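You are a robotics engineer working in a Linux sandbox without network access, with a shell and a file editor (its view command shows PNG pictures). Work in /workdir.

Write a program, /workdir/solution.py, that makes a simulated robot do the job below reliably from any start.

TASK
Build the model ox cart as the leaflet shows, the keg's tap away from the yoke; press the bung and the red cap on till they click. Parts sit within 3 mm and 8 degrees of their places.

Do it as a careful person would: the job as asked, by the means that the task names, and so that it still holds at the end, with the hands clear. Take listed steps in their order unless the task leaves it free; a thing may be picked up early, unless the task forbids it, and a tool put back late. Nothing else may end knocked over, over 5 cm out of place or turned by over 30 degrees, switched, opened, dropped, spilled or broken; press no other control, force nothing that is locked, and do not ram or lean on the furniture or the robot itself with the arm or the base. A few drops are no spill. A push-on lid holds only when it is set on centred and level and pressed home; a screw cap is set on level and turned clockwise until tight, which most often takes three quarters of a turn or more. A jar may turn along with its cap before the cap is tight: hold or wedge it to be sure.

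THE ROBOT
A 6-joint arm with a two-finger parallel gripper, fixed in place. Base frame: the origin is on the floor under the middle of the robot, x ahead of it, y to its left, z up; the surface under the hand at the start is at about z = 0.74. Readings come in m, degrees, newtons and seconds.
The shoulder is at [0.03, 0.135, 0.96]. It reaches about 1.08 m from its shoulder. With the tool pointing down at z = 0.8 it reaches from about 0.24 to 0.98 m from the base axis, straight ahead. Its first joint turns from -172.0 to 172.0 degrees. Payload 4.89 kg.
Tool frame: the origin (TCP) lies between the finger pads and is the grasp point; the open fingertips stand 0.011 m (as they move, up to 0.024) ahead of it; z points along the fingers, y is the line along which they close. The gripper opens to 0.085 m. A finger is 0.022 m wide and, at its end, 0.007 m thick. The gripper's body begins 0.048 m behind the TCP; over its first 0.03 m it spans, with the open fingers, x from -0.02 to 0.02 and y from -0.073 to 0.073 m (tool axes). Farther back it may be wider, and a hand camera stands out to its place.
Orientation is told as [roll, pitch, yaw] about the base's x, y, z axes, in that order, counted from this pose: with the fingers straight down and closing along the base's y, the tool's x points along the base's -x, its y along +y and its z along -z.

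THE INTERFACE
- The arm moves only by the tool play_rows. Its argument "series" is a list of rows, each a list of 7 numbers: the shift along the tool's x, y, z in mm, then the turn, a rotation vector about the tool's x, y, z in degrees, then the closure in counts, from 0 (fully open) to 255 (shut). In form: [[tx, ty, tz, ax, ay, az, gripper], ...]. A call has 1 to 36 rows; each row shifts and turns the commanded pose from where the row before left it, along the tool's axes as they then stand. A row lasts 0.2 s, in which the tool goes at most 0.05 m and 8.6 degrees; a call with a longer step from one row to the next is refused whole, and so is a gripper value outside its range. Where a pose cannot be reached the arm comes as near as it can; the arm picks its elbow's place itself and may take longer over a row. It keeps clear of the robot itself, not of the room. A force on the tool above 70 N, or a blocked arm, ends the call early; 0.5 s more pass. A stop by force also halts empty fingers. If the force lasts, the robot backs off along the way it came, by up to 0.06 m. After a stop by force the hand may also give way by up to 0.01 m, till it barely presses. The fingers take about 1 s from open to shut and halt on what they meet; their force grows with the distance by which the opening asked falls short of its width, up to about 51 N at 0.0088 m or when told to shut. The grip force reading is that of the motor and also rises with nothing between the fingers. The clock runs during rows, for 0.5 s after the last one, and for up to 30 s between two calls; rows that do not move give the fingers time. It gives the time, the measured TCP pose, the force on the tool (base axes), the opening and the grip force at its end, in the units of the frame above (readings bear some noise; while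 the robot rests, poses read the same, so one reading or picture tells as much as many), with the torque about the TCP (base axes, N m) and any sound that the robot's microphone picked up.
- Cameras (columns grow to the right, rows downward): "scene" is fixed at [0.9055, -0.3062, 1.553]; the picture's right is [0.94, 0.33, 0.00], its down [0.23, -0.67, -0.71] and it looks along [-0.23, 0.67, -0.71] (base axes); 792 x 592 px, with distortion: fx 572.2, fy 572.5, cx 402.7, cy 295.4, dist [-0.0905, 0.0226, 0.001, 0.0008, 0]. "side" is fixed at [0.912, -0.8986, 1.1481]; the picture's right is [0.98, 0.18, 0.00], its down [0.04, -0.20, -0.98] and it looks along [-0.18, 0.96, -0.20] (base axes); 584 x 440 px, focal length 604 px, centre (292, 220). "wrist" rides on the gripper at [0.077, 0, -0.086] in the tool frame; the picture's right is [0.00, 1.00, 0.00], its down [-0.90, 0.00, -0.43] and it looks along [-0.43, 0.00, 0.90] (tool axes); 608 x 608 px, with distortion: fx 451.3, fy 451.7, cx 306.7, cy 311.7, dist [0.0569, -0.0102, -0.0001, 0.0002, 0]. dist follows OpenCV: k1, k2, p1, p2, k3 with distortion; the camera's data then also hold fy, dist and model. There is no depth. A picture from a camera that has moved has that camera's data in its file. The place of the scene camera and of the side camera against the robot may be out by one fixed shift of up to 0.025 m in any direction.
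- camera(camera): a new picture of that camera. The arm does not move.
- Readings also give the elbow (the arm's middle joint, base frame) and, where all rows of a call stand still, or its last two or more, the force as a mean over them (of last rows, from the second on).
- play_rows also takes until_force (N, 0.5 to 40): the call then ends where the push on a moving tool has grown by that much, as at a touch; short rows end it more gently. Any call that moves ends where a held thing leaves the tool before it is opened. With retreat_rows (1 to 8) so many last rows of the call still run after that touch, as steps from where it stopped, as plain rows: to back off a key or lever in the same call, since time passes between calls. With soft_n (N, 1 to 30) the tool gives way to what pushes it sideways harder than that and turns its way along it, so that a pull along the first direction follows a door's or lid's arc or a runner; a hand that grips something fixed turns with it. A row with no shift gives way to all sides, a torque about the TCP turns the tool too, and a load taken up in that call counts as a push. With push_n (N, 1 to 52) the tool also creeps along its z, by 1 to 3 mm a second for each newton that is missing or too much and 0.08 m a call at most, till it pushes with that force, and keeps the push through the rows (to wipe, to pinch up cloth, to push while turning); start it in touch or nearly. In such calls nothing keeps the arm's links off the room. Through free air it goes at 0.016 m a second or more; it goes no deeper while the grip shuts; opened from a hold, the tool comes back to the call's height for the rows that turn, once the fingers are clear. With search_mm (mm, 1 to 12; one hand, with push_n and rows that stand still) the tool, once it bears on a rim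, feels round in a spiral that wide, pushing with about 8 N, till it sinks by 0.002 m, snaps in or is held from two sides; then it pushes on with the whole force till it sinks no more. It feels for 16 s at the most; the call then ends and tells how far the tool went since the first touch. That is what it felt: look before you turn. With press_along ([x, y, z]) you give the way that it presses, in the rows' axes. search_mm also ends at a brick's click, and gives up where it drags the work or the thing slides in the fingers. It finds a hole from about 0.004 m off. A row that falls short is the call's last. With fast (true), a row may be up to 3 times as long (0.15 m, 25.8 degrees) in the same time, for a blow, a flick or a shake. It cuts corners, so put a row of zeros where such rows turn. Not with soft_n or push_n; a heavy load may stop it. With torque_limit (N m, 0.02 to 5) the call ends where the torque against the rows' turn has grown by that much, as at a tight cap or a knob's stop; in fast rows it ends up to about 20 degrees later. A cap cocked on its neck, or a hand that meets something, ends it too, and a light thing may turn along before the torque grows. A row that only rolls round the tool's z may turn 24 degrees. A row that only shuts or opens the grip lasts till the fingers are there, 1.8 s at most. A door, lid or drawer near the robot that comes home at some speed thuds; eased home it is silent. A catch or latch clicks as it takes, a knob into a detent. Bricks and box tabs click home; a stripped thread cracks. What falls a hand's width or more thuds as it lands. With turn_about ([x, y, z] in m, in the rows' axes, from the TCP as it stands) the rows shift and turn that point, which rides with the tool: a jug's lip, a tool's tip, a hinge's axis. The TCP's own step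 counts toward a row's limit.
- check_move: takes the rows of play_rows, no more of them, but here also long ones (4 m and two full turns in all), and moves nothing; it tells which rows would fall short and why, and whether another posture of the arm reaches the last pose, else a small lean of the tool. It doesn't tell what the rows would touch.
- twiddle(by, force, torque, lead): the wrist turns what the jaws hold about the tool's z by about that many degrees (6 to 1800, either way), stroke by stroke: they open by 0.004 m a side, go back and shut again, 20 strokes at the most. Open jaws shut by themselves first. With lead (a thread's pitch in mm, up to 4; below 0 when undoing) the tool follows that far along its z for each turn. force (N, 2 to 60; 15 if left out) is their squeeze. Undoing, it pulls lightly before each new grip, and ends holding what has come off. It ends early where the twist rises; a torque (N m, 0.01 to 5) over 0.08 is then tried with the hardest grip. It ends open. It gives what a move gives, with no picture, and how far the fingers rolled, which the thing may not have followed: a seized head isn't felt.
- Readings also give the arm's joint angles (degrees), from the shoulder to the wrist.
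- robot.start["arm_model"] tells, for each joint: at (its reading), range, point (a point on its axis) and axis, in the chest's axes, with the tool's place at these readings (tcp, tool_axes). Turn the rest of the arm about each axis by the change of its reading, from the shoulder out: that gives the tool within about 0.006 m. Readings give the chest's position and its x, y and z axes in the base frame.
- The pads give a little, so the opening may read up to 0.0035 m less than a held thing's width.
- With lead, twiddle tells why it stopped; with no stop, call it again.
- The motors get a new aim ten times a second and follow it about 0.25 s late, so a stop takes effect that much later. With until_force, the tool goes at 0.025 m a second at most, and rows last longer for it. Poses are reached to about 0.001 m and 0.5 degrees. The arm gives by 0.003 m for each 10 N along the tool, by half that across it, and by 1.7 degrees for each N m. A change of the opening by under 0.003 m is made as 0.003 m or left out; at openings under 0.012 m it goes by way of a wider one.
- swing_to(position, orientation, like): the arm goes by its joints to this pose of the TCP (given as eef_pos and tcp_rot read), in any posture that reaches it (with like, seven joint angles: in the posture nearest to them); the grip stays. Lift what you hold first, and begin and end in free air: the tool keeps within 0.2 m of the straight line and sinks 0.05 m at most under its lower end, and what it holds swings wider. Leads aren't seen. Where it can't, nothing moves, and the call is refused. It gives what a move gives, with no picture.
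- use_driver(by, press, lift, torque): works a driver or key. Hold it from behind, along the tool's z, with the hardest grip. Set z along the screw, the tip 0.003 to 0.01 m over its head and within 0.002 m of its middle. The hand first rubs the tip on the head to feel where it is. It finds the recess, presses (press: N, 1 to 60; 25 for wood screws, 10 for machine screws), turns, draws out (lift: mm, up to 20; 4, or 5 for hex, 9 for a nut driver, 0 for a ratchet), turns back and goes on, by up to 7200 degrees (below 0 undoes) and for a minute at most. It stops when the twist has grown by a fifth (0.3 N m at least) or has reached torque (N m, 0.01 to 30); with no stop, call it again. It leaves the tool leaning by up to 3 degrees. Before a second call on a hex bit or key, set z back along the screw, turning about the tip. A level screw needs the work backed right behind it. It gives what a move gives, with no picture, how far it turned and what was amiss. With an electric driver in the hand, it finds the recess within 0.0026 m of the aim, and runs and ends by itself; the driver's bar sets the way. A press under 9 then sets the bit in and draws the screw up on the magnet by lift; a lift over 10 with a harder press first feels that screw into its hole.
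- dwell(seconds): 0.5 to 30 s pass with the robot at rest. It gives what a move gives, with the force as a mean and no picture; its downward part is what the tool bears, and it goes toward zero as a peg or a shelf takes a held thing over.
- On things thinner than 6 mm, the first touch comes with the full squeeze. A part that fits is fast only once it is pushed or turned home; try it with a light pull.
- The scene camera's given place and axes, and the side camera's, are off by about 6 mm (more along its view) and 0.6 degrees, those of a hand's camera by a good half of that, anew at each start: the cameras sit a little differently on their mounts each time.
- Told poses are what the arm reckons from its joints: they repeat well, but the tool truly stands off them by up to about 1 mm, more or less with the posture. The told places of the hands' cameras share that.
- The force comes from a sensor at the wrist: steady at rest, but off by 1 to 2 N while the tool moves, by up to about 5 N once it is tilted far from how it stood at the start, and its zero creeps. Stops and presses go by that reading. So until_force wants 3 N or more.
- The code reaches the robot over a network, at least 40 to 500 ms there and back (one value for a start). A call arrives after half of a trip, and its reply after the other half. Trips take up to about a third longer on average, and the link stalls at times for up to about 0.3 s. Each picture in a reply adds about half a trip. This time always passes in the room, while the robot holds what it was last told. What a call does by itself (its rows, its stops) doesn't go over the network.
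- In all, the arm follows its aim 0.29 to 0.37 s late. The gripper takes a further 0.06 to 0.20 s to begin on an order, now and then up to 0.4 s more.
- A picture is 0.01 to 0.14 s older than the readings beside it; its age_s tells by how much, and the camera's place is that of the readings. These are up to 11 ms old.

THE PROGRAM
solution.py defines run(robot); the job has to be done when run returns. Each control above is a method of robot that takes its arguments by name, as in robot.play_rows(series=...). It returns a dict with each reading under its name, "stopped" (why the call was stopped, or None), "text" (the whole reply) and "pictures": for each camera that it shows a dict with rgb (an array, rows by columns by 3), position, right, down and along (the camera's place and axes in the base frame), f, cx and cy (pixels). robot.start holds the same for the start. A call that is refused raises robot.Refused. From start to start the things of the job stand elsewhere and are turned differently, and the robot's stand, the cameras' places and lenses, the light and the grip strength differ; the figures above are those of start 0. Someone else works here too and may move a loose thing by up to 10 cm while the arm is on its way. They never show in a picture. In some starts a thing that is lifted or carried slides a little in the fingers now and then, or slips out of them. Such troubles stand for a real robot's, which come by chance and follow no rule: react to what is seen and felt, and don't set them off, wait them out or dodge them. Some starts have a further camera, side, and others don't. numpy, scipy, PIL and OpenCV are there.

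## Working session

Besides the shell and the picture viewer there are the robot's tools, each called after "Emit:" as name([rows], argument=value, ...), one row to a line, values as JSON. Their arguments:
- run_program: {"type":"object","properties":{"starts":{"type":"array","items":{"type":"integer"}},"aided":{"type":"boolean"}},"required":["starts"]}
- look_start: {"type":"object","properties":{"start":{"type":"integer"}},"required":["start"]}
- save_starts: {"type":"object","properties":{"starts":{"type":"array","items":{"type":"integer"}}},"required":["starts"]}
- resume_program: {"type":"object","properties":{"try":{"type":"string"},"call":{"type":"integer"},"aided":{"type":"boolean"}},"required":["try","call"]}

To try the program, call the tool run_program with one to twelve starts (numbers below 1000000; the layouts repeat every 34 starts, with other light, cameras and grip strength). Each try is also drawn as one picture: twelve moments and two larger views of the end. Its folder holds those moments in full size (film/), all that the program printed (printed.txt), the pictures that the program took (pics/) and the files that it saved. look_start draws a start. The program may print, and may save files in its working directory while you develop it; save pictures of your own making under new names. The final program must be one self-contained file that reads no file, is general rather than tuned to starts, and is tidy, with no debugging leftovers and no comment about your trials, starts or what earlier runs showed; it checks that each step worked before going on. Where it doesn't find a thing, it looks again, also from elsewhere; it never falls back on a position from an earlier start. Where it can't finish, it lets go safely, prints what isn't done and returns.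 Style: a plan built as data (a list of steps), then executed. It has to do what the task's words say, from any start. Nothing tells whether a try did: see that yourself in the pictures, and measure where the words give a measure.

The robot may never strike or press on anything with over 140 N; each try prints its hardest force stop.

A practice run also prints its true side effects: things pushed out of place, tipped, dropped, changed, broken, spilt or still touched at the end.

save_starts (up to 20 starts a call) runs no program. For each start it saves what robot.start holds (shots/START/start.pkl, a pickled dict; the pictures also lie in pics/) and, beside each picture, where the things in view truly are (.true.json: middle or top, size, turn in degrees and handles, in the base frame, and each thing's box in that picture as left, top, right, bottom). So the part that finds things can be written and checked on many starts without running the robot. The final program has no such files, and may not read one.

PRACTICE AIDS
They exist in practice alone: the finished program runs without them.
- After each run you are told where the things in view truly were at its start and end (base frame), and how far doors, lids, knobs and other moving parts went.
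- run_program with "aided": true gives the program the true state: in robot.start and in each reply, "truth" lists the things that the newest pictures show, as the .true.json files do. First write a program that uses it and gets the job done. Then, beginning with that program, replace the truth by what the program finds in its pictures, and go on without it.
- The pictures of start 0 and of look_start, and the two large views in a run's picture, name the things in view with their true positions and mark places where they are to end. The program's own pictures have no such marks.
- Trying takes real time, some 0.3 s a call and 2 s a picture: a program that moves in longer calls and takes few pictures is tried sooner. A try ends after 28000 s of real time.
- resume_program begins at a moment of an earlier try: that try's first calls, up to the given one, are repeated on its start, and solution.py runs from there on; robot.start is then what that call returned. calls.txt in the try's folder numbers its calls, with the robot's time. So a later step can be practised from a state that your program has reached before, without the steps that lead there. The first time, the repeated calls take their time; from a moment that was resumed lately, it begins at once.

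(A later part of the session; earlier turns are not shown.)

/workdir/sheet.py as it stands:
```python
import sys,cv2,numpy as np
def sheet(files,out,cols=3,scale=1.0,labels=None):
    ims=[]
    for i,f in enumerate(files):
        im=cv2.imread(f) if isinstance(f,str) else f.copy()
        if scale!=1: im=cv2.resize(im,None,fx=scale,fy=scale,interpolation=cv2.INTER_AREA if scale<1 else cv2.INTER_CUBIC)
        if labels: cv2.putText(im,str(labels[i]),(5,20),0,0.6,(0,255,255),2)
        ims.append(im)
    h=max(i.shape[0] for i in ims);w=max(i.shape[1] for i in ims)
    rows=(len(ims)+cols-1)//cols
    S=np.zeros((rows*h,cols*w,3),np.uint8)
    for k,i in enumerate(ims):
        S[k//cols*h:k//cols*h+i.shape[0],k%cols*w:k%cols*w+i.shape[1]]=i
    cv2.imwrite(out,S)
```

View /workdir/v/a.png

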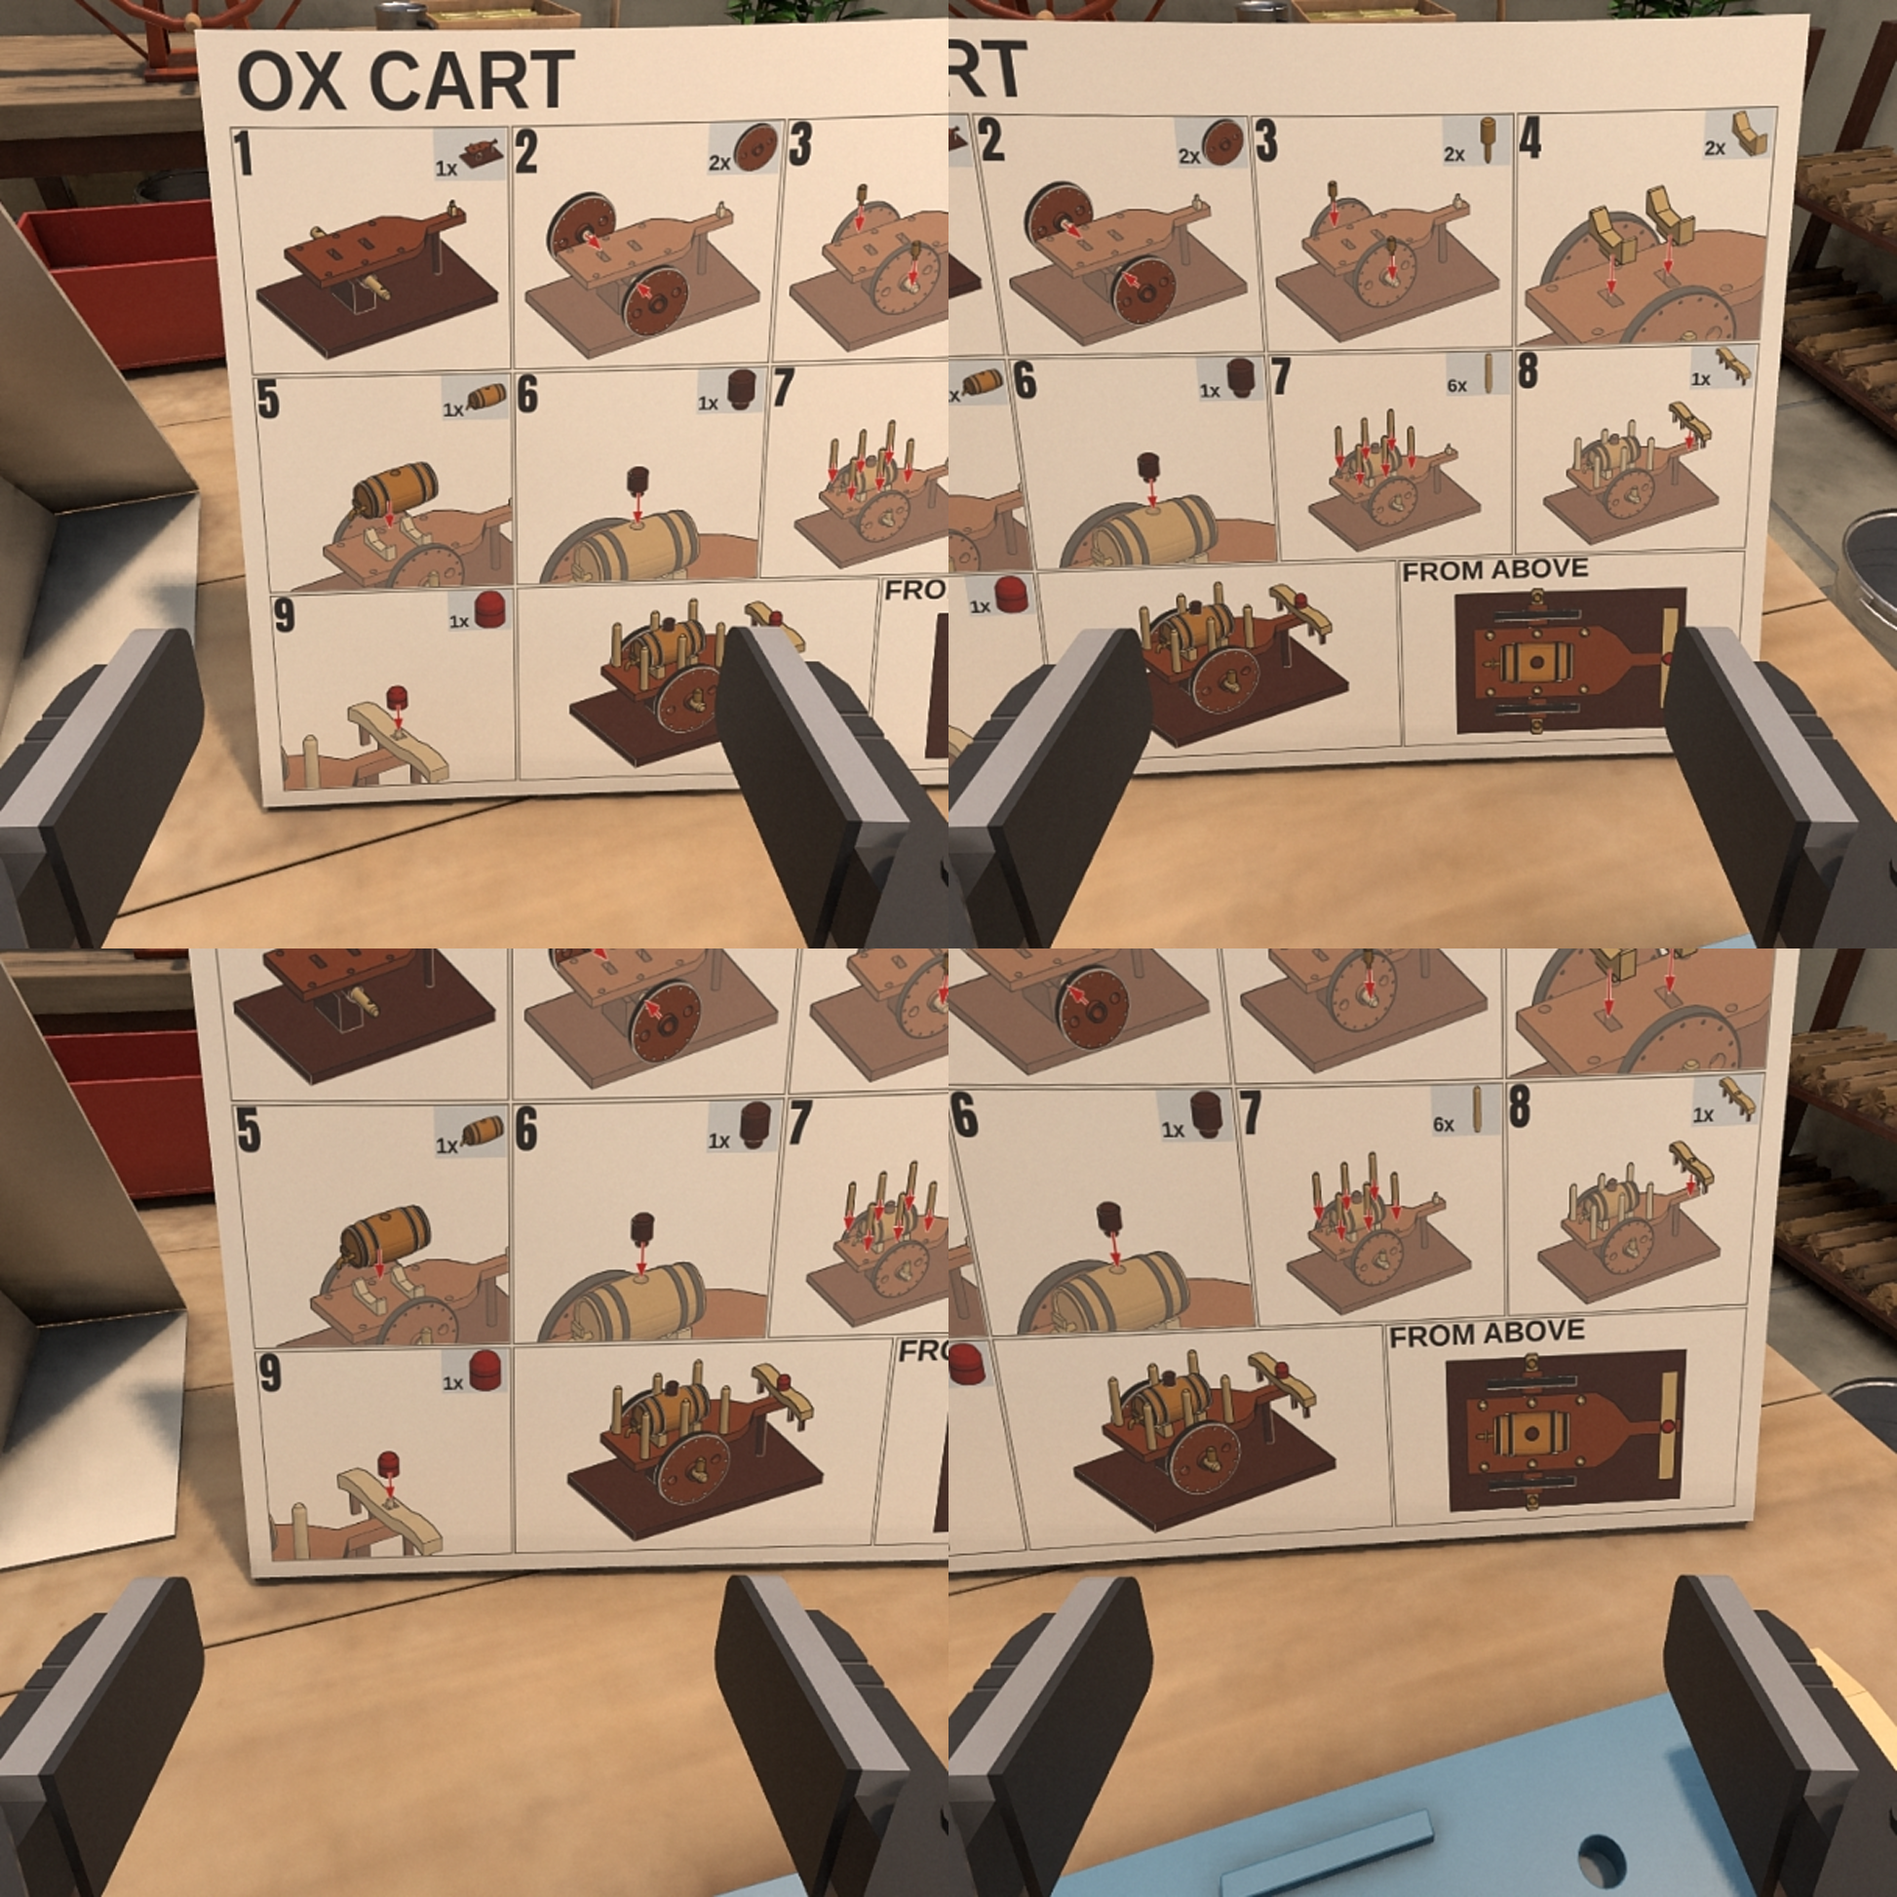

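```bash
cd /workdir; python3 -c "
from sheet import *
P='runs/004_start0/pics/'
ims=[cv2.imread(P+f'{i:03d}_wrist.png') for i in (17,19,21)]
sheet(ims,'v/a.png',3,1.05)
"
```

```text
(no output)
```

View /workdir/v/a.png

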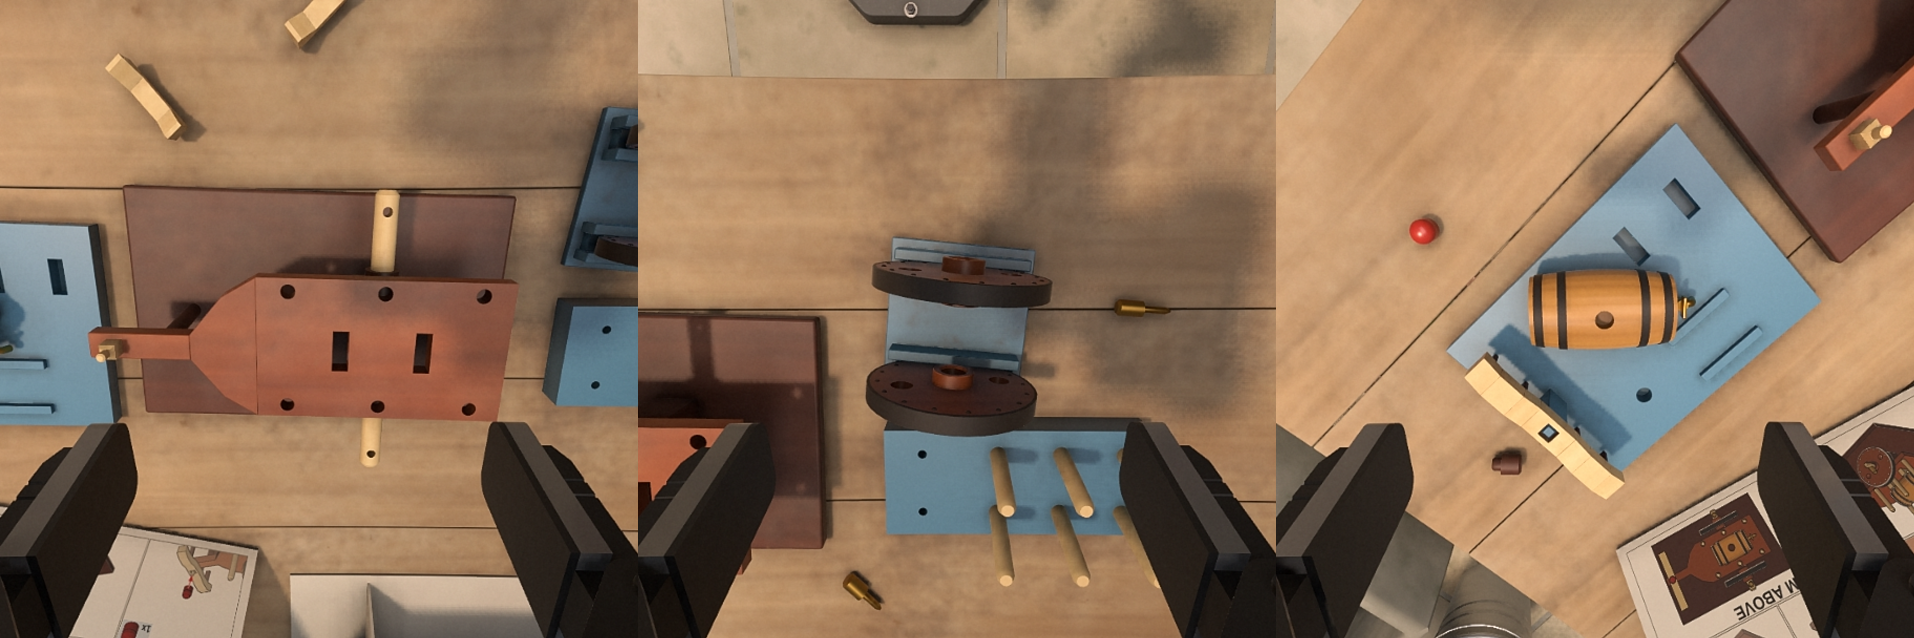

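```bash
cd /workdir; python3 - <<'E'
import pickle,numpy as np
for s in (0,1,2,3,17,35):
    d=pickle.load(open(f'shots/{s}/start.pkl','rb'))
    p=d['pictures']['wrist']; q=d['pictures']['scene']
    from scipy.spatial.transform import Rotation as Rot
    R=Rot.from_euler('xyz',d['tcp_rot'],degrees=True).as_matrix()@np.diag([-1.,1,-1])
    print(s,p['f'],p['fy'],p['cx'],p['cy'],p['dist'],np.round(R.T@(p['position']-d['eef_pos']),4),np.round(R.T@p['along'],4),q['f'],q['dist'],q['rgb'].shape,d['arm_model']['point'][0], d['gripper_width'])
E
mkdir -p src; cat > src/a_geo.py <<'E'
import time

import cv2
import numpy as np
from scipy import ndimage
from scipy.spatial.transform import Rotation

X, Y, Z = np.eye(3)
TOOL_DOWN = np.diag([-1.0, 1.0, -1.0])


# ---------------------------------------------------------------- geometry (mm, degrees, 4 x 4 poses)

def unit(v):
    v = np.asarray(v, float)
    return v / (np.linalg.norm(v, axis=-1, keepdims=True) + 1e-12)


def pose(p=(0, 0, 0), R=None):
    T = np.eye(4)
    T[:3, 3] = p
    if R is not None:
        T[:3, :3] = R
    return T


def turn(axis, degrees):
    return cv2.Rodrigues(unit(axis) * np.radians(degrees))[0]


def rotvec(R):
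    return Rotation.from_matrix(R).as_rotvec(degrees=True)


def from_rotvec(v):
    return cv2.Rodrigues(np.radians(np.asarray(v, float)))[0]


def inv(T):
    return pose(-T[:3, :3].T @ T[:3, 3], T[:3, :3].T)


def apply(T, points):
    return np.asarray(points, float) @ T[:3, :3].T + T[:3, 3]


def shifted(T, v):
    return pose(T[:3, 3] + v, T[:3, :3])


def heading(degrees):
    return np.array([np.cos(np.radians(degrees)), np.sin(np.radians(degrees)), 0.0])


def bearing(v):
    return np.degrees(np.arctan2(v[1], v[0]))


def angle(a, b):
    return np.degrees(np.arccos(np.clip(unit(a) @ unit(b), -1, 1)))


def apart(A, B):
    """Distance and angle between two poses."""
    return np.linalg.norm(A[:3, 3] - B[:3, 3]), np.linalg.norm(rotvec(A[:3, :3].T @ B[:3, :3]))


def between(A, B, s):
    R = A[:3, :3] @ from_rotvec(s * rotvec(A[:3, :3].T @ B[:3, :3]))
    return pose((1 - s) * A[:3, 3] + s * B[:3, 3], R)


def axes(z, y):
    """The rotation with this z axis and a y axis as near as can be to y."""
    z = unit(z)
    x = unit(np.cross(y, z))
    return np.c_[x, np.cross(z, x), z]


# ---------------------------------------------------------------- the arm's kinematics

class Kinematics:
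    UPPER, FORE, SIDE, WRIST, TOOL = 425.0, 392.0, 134.0, 100.0, 242.0
    LOW = np.array([-165, -90, 12, -60, 20, -171])
    HIGH = np.array([165, 105, 155, 265, 160, 171])

    def __init__(self, start):
        self.base = 1000 * (np.array(start["chest position"]) + start["arm_model"]["point"][0])

    def joints(self, T):
        """Joint angles for a tool pose with the elbow up, or None out of reach."""
        z = T[:3, 2]
        c = T[:3, 3] - self.TOOL * z - self.base
        r = np.hypot(c[0], c[1])
        if r < self.SIDE + 60:
            return None
        q1 = np.arctan2(c[1], c[0]) - np.arcsin(self.SIDE / r)
        e, n = np.array([np.cos(q1), np.sin(q1), 0]), np.array([-np.sin(q1), np.cos(q1), 0])
        pitch = np.arctan2(-z @ e, -z[2])
        w = np.cos(pitch) * e - np.sin(pitch) * Z
        u = c - self.WRIST * w
        k = ((u @ e) ** 2 + u[2] ** 2 - self.UPPER ** 2 - self.FORE ** 2) / (2 * self.UPPER * self.FORE)
        if abs(k) > 1:
            return None
        q3 = np.arccos(k)
        q2 = np.arctan2(u @ e, u[2]) - np.arctan2(self.FORE * np.sin(q3), self.UPPER + self.FORE * k)
        q5 = np.arccos(np.clip(z @ n, -1, 1))
        q6 = np.arctan2(w @ T[:3, 1], -w @ T[:3, 0])
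        q = np.degrees([q1, q2, q3, q2 + q3 - pitch, q5, q6])
        return q if np.all(q > self.LOW) and np.all(q < self.HIGH) else None

    def links(self, q):
        """Tool pose, and the places of the elbow and the three wrist joints."""
        q1, q2, q3, q4, q5, q6 = np.radians(q)
        e, n = np.array([np.cos(q1), np.sin(q1), 0]), np.array([-np.sin(q1), np.cos(q1), 0])
        pitch = q2 + q3 - q4
        elbow = self.base + self.UPPER * (np.sin(q2) * e + np.cos(q2) * Z)
        first = elbow + self.FORE * (np.sin(q2 + q3) * e + np.cos(q2 + q3) * Z)
        w = np.cos(pitch) * e - np.sin(pitch) * Z
        z = np.sin(q5) * (-np.sin(pitch) * e - np.cos(pitch) * Z) + np.cos(q5) * n
        x = -np.cos(q6) * w - np.sin(q6) * np.cross(z, w)
        second = first + self.SIDE * n
        third = second + self.WRIST * w
        return pose(third + self.TOOL * z, np.c_[x, np.cross(z, x), z]), np.array([elbow, first, second, third])


def told_pose(reply):
    R = Rotation.from_euler("xyz", reply["tcp_rot"], degrees=True).as_matrix() @ TOOL_DOWN
    return pose(1000 * np.array(reply["eef_pos"]), R)
E
python3 - <<'E'
exec(open('/workdir/src/a_geo.py').read())
import pickle
d=pickle.load(open('/workdir/shots/0/start.pkl','rb'))
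K=Kinematics(d)
for r in [d]+pickle.load(open('/workdir/runs/004_start0/log.pkl','rb'))[-3:]:
    if 'eef_pos' not in r: print(r.keys()); continue
    T=told_pose(r); q=K.joints(T); print(np.round(q,1),r['joint angles'],apart(K.links(q)[0],T))
for p,r,j in [([0.6476, 0.3959, 1.0557],[-0.4, 6.8, 44.9],[24.1, 33.2, 0.0, 58.0, 85.0, 92.8, -20.7]),([0.864, 0.1749, 1.024],[3.8, 8.1, 0.6],[1.7, 58.9, 0.0, 16.7, 67.5, 86.1, 1.1])]:
    T=told_pose(dict(eef_pos=p,tcp_rot=r)); q=K.joints(T); print(np.round(q,1),j,apart(K.links(q)[0],T))
E
```

```text
0 451.3 451.7 306.7 311.7 [ 0.0569 -0.0102 -0.0001  0.0002  0.    ] [ 0.0764  0.0005 -0.0857] [-4.313e-01  4.000e-04  9.022e-01] 572.2 [-0.0905  0.0226  0.001   0.0008  0.    ] (592, 792, 3) [0.06, 0.0, 0.0] 0.0851
1 451.3 451.7 306.7 311.7 [ 0.0569 -0.0102 -0.0001  0.0002  0.    ] [ 0.0776 -0.0002 -0.0857] [-4.309e-01 -4.000e-04  9.024e-01] 694.0 [-0.0905  0.0226  0.001   0.0008  0.    ] (592, 792, 3) [0.06, 0.0, 0.0] 0.0852
2 451.3 451.7 306.7 311.7 [ 0.0569 -0.0102 -0.0001  0.0002  0.    ] [ 0.0771 -0.0007 -0.0856] [-0.4313 -0.0016  0.9023] 727.3 [-0.0905  0.0226  0.001   0.0008  0.    ] (592, 792, 3) [0.06, 0.0, 0.0] 0.085
3 451.3 451.7 306.7 311.7 [ 0.0569 -0.0102 -0.0001  0.0002  0.    ] [ 0.0772  0.0007 -0.0858] [-0.43   -0.0011  0.9029] 585.2 [-0.0905  0.0226  0.001   0.0008  0.    ] (592, 792, 3) [0.06, 0.0, 0.0] 0.0853
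17 451.3 451.7 306.7 311.7 [ 0.0569 -0.0102 -0.0001  0.0002  0.    ] [ 0.0776  0.0009 -0.0854] [-0.4303  0.0019  0.9028] 580.4 [-0.0905  0.0226  0.001   0.0008  0.    ] (592, 792, 3) [0.06, 0.0, 0.0] 0.0853
35 451.3 451.7 306.7 311.7 [ 0.0569 -0.0102 -0.0001  0.0002  0.    ] [ 0.0767  0.0006 -0.0843] [-4.321e-01 -6.000e-04  9.018e-01] 727.3 [-0.0905  0.0226  0.001   0.0008  0.    ] (592, 792, 3) [0.06, 0.0, 0.0] 0.0851
[ 12.7   0.4 109.8 110.3  90.   12.7] [12.7, 0.4, 0.0, 109.8, 110.2, 90.0, 12.6] (np.float64(1.632702903446565e-13), np.float64(3.5083546492674376e-15))
dict_keys(['stopped', 'text', 'taken', 'truth', 'pictures'])
dict_keys(['stopped', 'text', 'taken', 'truth', 'pictures'])
dict_keys(['stopped', 'text', 'taken', 'truth', 'pictures'])
[ 24.   33.2  58.1  85.1  92.8 -20.7] [24.1, 33.2, 0.0, 58.0, 85.0, 92.8, -20.7] (np.float64(2.5421149729252077e-13), np.float64(1.044070811612675e-14))
[ 1.7 58.9 16.8 67.6 86.   1.1] [1.7, 58.9, 0.0, 16.7, 67.5, 86.1, 1.1] (np.float64(2.2737367544323206e-13), np.float64(9.507566135086111e-15))
```

```bash
cd /workdir; cat > exp_common.py <<'E'
import pickle
CAMP=np.array([77,0,-86.]); CAMR=np.array([[0,1,0],[-0.9022,0,-0.4313],[-0.4313,0,0.9022]]).T
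def campose(eye,target,down):
    a=unit(np.array(target,float)-eye)
    d=np.array(down,float); d=unit(d-a*(d@a))
    R=np.c_[np.cross(d,a),d,a]@CAMR.T
    R=Rotation.from_matrix(R).as_matrix()
    return pose(np.array(eye)-R@CAMP,R)
class A:
    def __init__(s,robot):
        s.r=robot; s.K=Kinematics(robot.start); s.last=robot.start; s.T=told_pose(robot.start); s.g=0; s.log=[]; s.cmd=s.T.copy()
    def rows(s,poses,g=None,**kw):
        if g is not None: s.g=g
        out=[];P=s.cmd
        for Q in poses:
            D=inv(P)@Q; out.append([*map(float,D[:3,3]),*map(float,rotvec(D[:3,:3])),int(s.g)]); P=Q
        for i in range(0,len(out),36):
            s.last=s.r.play_rows(series=out[i:i+36],**kw)
        s.T=told_pose(s.last); s.cmd=s.T.copy()
        return s.last
    def line(s,T,step=40,g=None,still=1,**kw):
        d,a=apart(s.cmd,T); n=max(1,int(np.ceil(max(d/step,a/8))))
        return s.rows([between(s.cmd,T,(i+1)/n) for i in range(n)]+[T]*still,g,**kw)
    def jmove(s,T,top=1000):
        q0=s.K.joints(s.cmd); 
        a=s.cmd.copy(); b=T.copy()
        for P in (a,b):
            while P[2,3]<top and s.K.joints(shifted(P,10*Z)) is not None: P[2,3]+=10
        qa,qb=s.K.joints(a),s.K.joints(b)
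        ps=[]
        def seg(f):
            n=1
            while True:
                L=[f(i/n) for i in range(n+1)]
                if all(d<45 and an<8 for d,an in (apart(L[i],L[i+1]) for i in range(n))): return L[1:]
                n+=1
        ps+=seg(lambda t:between(s.cmd,a,t))+seg(lambda t:s.K.links(qa+(qb-qa)*t)[0])+seg(lambda t:between(b,T,t))+[T]
        return s.rows(ps)
    def snap(s,tag,cam='wrist'):
        r=s.r.camera(camera=cam); p=r['pictures'][cam]
        s.log.append(dict(tag=tag,pic=p,T=s.T.copy(),last={k:v for k,v in s.last.items() if k not in('pictures','truth')},truth=r.get('truth')))
    def orbit(s,tag,c,dist,elev,az):
        eye=np.array(c)+dist*(np.cos(np.radians(elev))*heading(az)+np.sin(np.radians(elev))*Z)
        T=campose(eye,c,-heading(az) if elev>45 else -Z)
        if elev<=45: T=campose(eye,c,Z*-1)
        if s.K.joints(T) is None: 
            T=campose(eye,c,heading(az) if elev>45 else Z)
            if s.K.joints(T) is None: return False
        s.jmove(T); s.snap(tag); return True
    def save(s): pickle.dump(s.log,open('log.pkl','wb'))
E
cat > exp1.py <<'E'
def run(robot):
    a=A(robot)
    T0=a.T.copy()
    # motion accuracy
    for d in ([0,0,30],[0.3,0,0],[0.3,0,0],[0,0.5,0],[0,0,-0.5],[40,-30,0],[0,0,0],[0,0,0]):
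        T=shifted(a.T,d); a.line(T,still=0); print(d,np.round(a.T[:3,3]-T[:3,3],2),np.round(rotvec(a.T[:3,:3]@T[:3,:3].T),2),a.last['t'])
    def view(tag,c,dist,elev,az):
        c=np.array(c,float)
        eye=c+dist*(np.cos(np.radians(elev))*heading(az)+np.sin(np.radians(elev))*Z)
        for sg in ((1,-1) if elev>50 else (-1,)):
            T=campose(eye,c,sg*(-heading(az)*np.sin(np.radians(elev))+Z*np.cos(np.radians(elev))))
            if a.K.joints(T) is not None and T[2,3]>880:
                a.jmove(T); e=apart(a.T,T); a.snap(tag); print(tag,elev,az,np.round(e,2),end='; '); return
        print(tag,elev,az,'no',end='; ')
    for az in range(0,360,45): view('frame',[504,378,830],300,65,44+az)
    for az in range(0,360,90): view('frame',[504,378,830],260,88,44+az)
    for az in range(0,360,45): view('frame',[504,378,820],300,40,44+az)
    for az in range(0,360,60): view('wheel',[296,510,810],260,60,27+az)
    for az in range(0,360,90): view('wheel',[296,510,810],280,35,27+az)
    for az in range(0,360,90): view('stake',[440,675,800],260,60,-14+az)
    for az in range(0,360,90): view('board',[780,200,780],260,60,-45+az)
    for az in range(0,360,90): view('board',[790,190,780],280,38,-45+az)
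    a.save()
E
cat src/a_geo.py exp_common.py exp1.py > solution.py
```

```text
(no output)
```

Emit:
run_program(starts=[1], aided=true)

```text
start 1: the program ran to its end; ended at 175 s after 79 calls; force stops 0; side effects: none; picture: runs/005_start1/film.png
truly, at the start (base frame, m): cart frame middle [0.504, 0.378, 0.803], turned 44.0 degrees; cart wheel middle [0.262, 0.492, 0.805], turned -63.0 degrees; linchpin middle [0.184, 0.772, 0.746], turned -164.0 degrees; cart wheel middle [0.33, 0.526, 0.805], turned -63.0 degrees; linchpin middle [0.184, 0.685, 0.746], turned 114.0 degrees; stake middle [0.376, 0.716, 0.799], turned -14.0 degrees; stake middle [0.424, 0.703, 0.799], turned -14.0 degrees; stake middle [0.473, 0.691, 0.799], turned -14.0 degrees; stake middle [0.364, 0.667, 0.799], turned -14.0 degrees; stake middle [0.412, 0.655, 0.799], turned -14.0 degrees; stake middle [0.461, 0.643, 0.799], turned -14.0 degrees; keg saddle middle [0.611, 0.549, 0.756], turned 76.0 degrees; keg saddle middle [0.535, 0.178, 0.756], turned -150.0 degrees; little keg middle [0.762, 0.27, 0.787], turned -45.0 degrees; yoke middle [0.831, 0.131, 0.788], turned -45.0 degrees; bung middle [0.807, 0.037, 0.749], turned 115.0 degrees
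truly, at the end (base frame, m): cart frame middle [0.504, 0.378, 0.803], turned 44.0 degrees; cart wheel middle [0.262, 0.49, 0.805], turned -63.0 degrees; linchpin middle [0.184, 0.772, 0.746], turned -164.0 degrees; cart wheel middle [0.33, 0.526, 0.805], turned -63.0 degrees; linchpin middle [0.184, 0.685, 0.746], turned 114.0 degrees; stake middle [0.376, 0.716, 0.799], turned -14.0 degrees; stake middle [0.424, 0.703, 0.799], turned -14.0 degrees; stake middle [0.473, 0.691, 0.799], turned -14.0 degrees; stake middle [0.364, 0.667, 0.799], turned -14.0 degrees; stake middle [0.412, 0.655, 0.799], turned -14.0 degrees; stake middle [0.461, 0.643, 0.799], turned -14.0 degrees; keg saddle middle [0.611, 0.549, 0.756], turned 76.0 degrees; keg saddle middle [0.535, 0.178, 0.756], turned -150.0 degrees; little keg middle [0.762, 0.27, 0.787], turned -45.0 degrees; yoke middle [0.831, 0.131, 0.788], turned -45.0 degrees; bung middle [0.807, 0.037, 0.749], turned 115.0 degrees
[0, 0, 30] [-0.4 -0.2  0.1] [ 0.  -0.1  0. ] 1.0
[0.3, 0, 0] [-0.2 -0.1 -0.1] [0.  0.1 0. ] 1.9
[0.3, 0, 0] [ 0.9  0.3 -0.3] [0. 0. 0.] 2.9
[0, 0.5, 0] [ 0.  -0.5  0. ] [0. 0. 0.] 3.9
[0, 0, -0.5] [0.  0.  0.5] [0. 0. 0.] 4.8
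[40, -30, 0] [ 0.2  0.1 -0.2] [-0.   0.1  0.1] 6.0
[0, 0, 0] [-0.2  0.1  0. ] [ 0.  -0.1 -0.1] 7.0
[0, 0, 0] [ 0.  -0.1  0. ] [0. 0. 0.] 8.0
frame 65 44 [1.04 0.21]; frame 65 89 [0.68 0.33]; frame 65 134 [0.51 0.29]; frame 65 179 [0.65 0.23]; frame 65 224 [0.59 0.23]; frame 65 269 [0.95 0.21]; frame 65 314 [0.5  0.32]; frame 65 359 [0.45 0.11]; frame 88 44 [0.37 0.25]; frame 88 134 [0.47 0.21]; frame 88 224 [1.25 0.12]; frame 88 314 [0.95 0.28]; frame 40 44 no; frame 40 89 no; frame 40 134 [0.41 0.46]; frame 40 179 [135.47  30.26]; frame 40 224 no; frame 40 269 [1.79 0.4 ]; frame 40 314 [0.74 0.27]; frame 40 359 no; wheel 60 27 [1.18 0.33]; wheel 60 87 [0.59 0.18]; wheel 60 147 [0.31 0.26]; wheel 60 207 [0.53 0.34]; wheel 60 267 [0.9  0.31]; wheel 60 327 [0.92 0.21]; wheel 35 27 no; wheel 35 117 no; wheel 35 207 [116.28   0.15]; wheel 35 297 [1.44 0.75]; stake 60 -14 [1.44 0.73]; stake 60 76 [0.55 0.48]; stake 60 166 [0.85 0.43]; stake 60 256 [0.39 0.3 ]; board 60 -45 [2.23 0.47]; board 60 45 [0.61 0.5 ]; board 60 135 [0.59 0.11]; board 60 225 [0.63 0.25]; board 38 -45 no; board 38 45 no; board 38 135 no; board 38 225 no;
```

```bash
cd /workdir; python3 -c "
from sheet import *
import pickle
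L=pickle.load(open('runs/005_start1/log.pkl','rb'))
for i,l in enumerate(L):
    if l['last']['stopped'] or 'short' in l['last']['text']: print(i,l['last']['text'])
sheet([l['pic']['rgb'][:,:,::-1] for l in L],'v/a.png',6,0.53,list(range(len(L))))
"
```

```text
13 t: 60.7
eef_pos: [0.3945, 0.5022, 0.9386]
tcp_rot: [1.4, 63.3, 152.6]
contact_force: [0.2, 0.1, 1.3]
wrist_torque: [0.06, 0.29, -0.13]
gripper_width: 0.0852
grip_force: 0.1
joint angles: [64.1, 31.3, 0.0, 101.1, 126.2, 153.1, -83.7]
elbow: [0.15, 0.2019, 1.3231]
out of reach, approached as far as the arm can: row 8 (row 8: the arm would meet the robot's body; short by 0.005 m and 4.0 degrees)
joints allow a turn about the tool's z of: [110.0, 0.0]
chest position: [0.0001, -0.0, 0.96]
chest axes: [[1.0, 0.0, 0.0], [0.0, 1.0, 0.0], [0.0, 0.0, 1.0]]
22 t: 113.2
eef_pos: [0.1567, 0.4394, 0.9968]
tcp_rot: [0.2, 80.4, -152.8]
contact_force: [2.2, -1.1, 1.9]
wrist_torque: [-0.08, 0.31, 0.24]
gripper_width: 0.0852
grip_force: 0.1
joint angles: [86.8, 30.4, 0.0, 138.2, 240.1, 148.5, -164.1]
elbow: [0.0651, 0.215, 1.3269]
out of reach, approached as far as the arm can: row 21 (row 21: the arm would meet the robot's body; short by 0.038 m and 0.0 degrees)
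joints allow a turn about the tool's z of: [0.0, -10.0]
chest position: [0.0001, -0.0, 0.96]
chest axes: [[1.0, 0.0, 0.0], [0.0, 1.0, 0.0], [0.0, 0.0, 1.0]]
```

View /workdir/v/a.png

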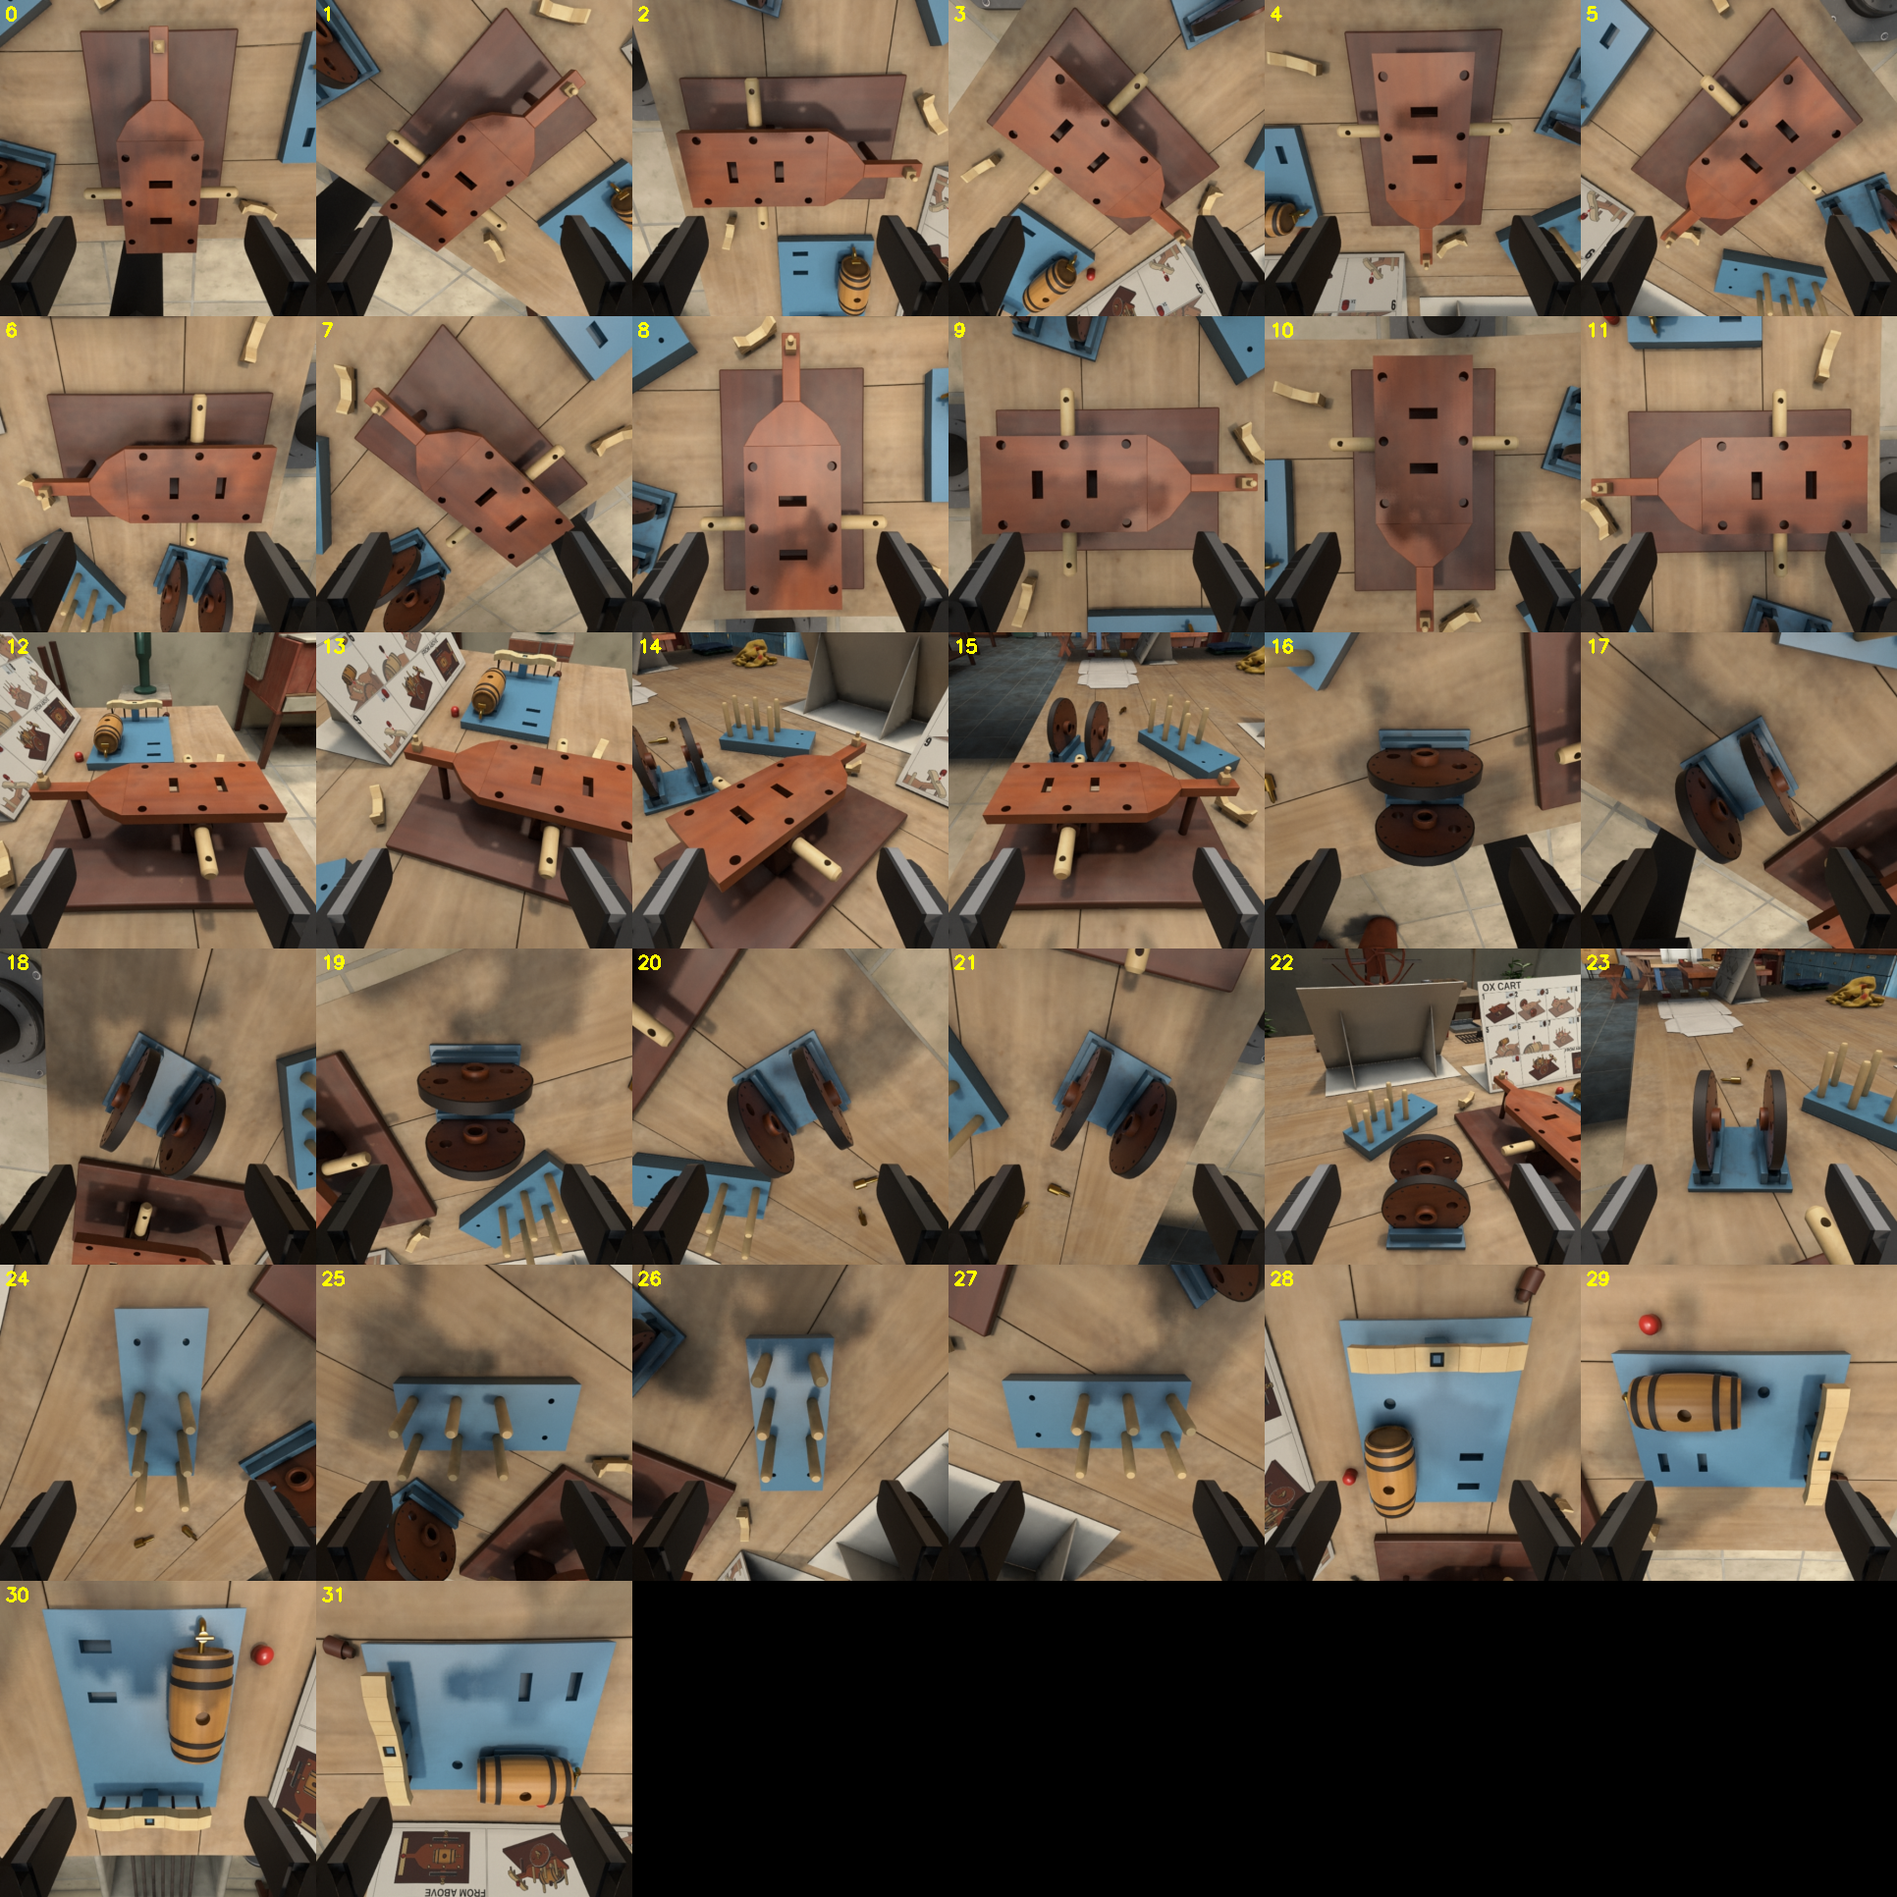

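```bash
cd /workdir; cat > dev.py <<'E'
import pickle,glob,json,sys,os
for f in sorted(glob.glob('/workdir/src/[a-y]_*.py')): exec(compile(open(f).read(),f,'exec'))
from sheet import sheet
np.set_printoptions(precision=2,suppress=True,linewidth=200)
E
python3 - <<'E'
from dev import *
L=pickle.load(open('runs/005_start1/log.pkl','rb'))
def ortho(p,T,z,xr,yr,s=4):
    xs=np.arange(xr[0],xr[1],1/s); ys=np.arange(yr[1],yr[0],-1/s)
    P=np.stack([*np.meshgrid(xs,ys),np.full((len(ys),len(xs)),z)],-1).reshape(-1,3)
    W=apply(T,P)-1000*p['position']; C=W@np.c_[p['right'],p['down'],p['along']]
    x,y=C[:,0]/C[:,2],C[:,1]/C[:,2]; r2=x*x+y*y; k=1+p['dist'][0]*r2+p['dist'][1]*r2*r2
    u=(p['f']*x*k+p['cx']).reshape(len(ys),-1).astype('f4'); v=(p['fy']*y*k+p['cy']).reshape(len(ys),-1).astype('f4')
    im=cv2.remap(p['rgb'][:,:,::-1],u,v,cv2.INTER_CUBIC)
    for x in range(int(xr[0])//10*10,int(xr[1]),10):
        cv2.line(im,(int((x-xr[0])*s),0),(int((x-xr[0])*s),10),(0,255,0),1)
        if x%20==0: cv2.putText(im,str(x),(int((x-xr[0])*s)-8,22),0,0.4,(0,255,0),1)
    for y in range(int(yr[0])//10*10,int(yr[1]),10):
        cv2.line(im,(0,int((yr[1]-y)*s)),(10,int((yr[1]-y)*s)),(0,255,0),1)
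        if y%20==0: cv2.putText(im,str(y),(12,int((yr[1]-y)*s)+4),0,0.4,(0,255,0),1)
    return im
T=pose([504,378,740],turn(Z,44))
a=ortho(L[9]['pic'],T,104,(-170,170),(-115,115),4)
b=cv2.resize(L[15]['pic']['rgb'][200:560,40:600,::-1],None,fx=2.4,fy=2.4,interpolation=cv2.INTER_CUBIC)
sheet([a,b],'v/a.png',1)
E
```

```text
(no output)
```

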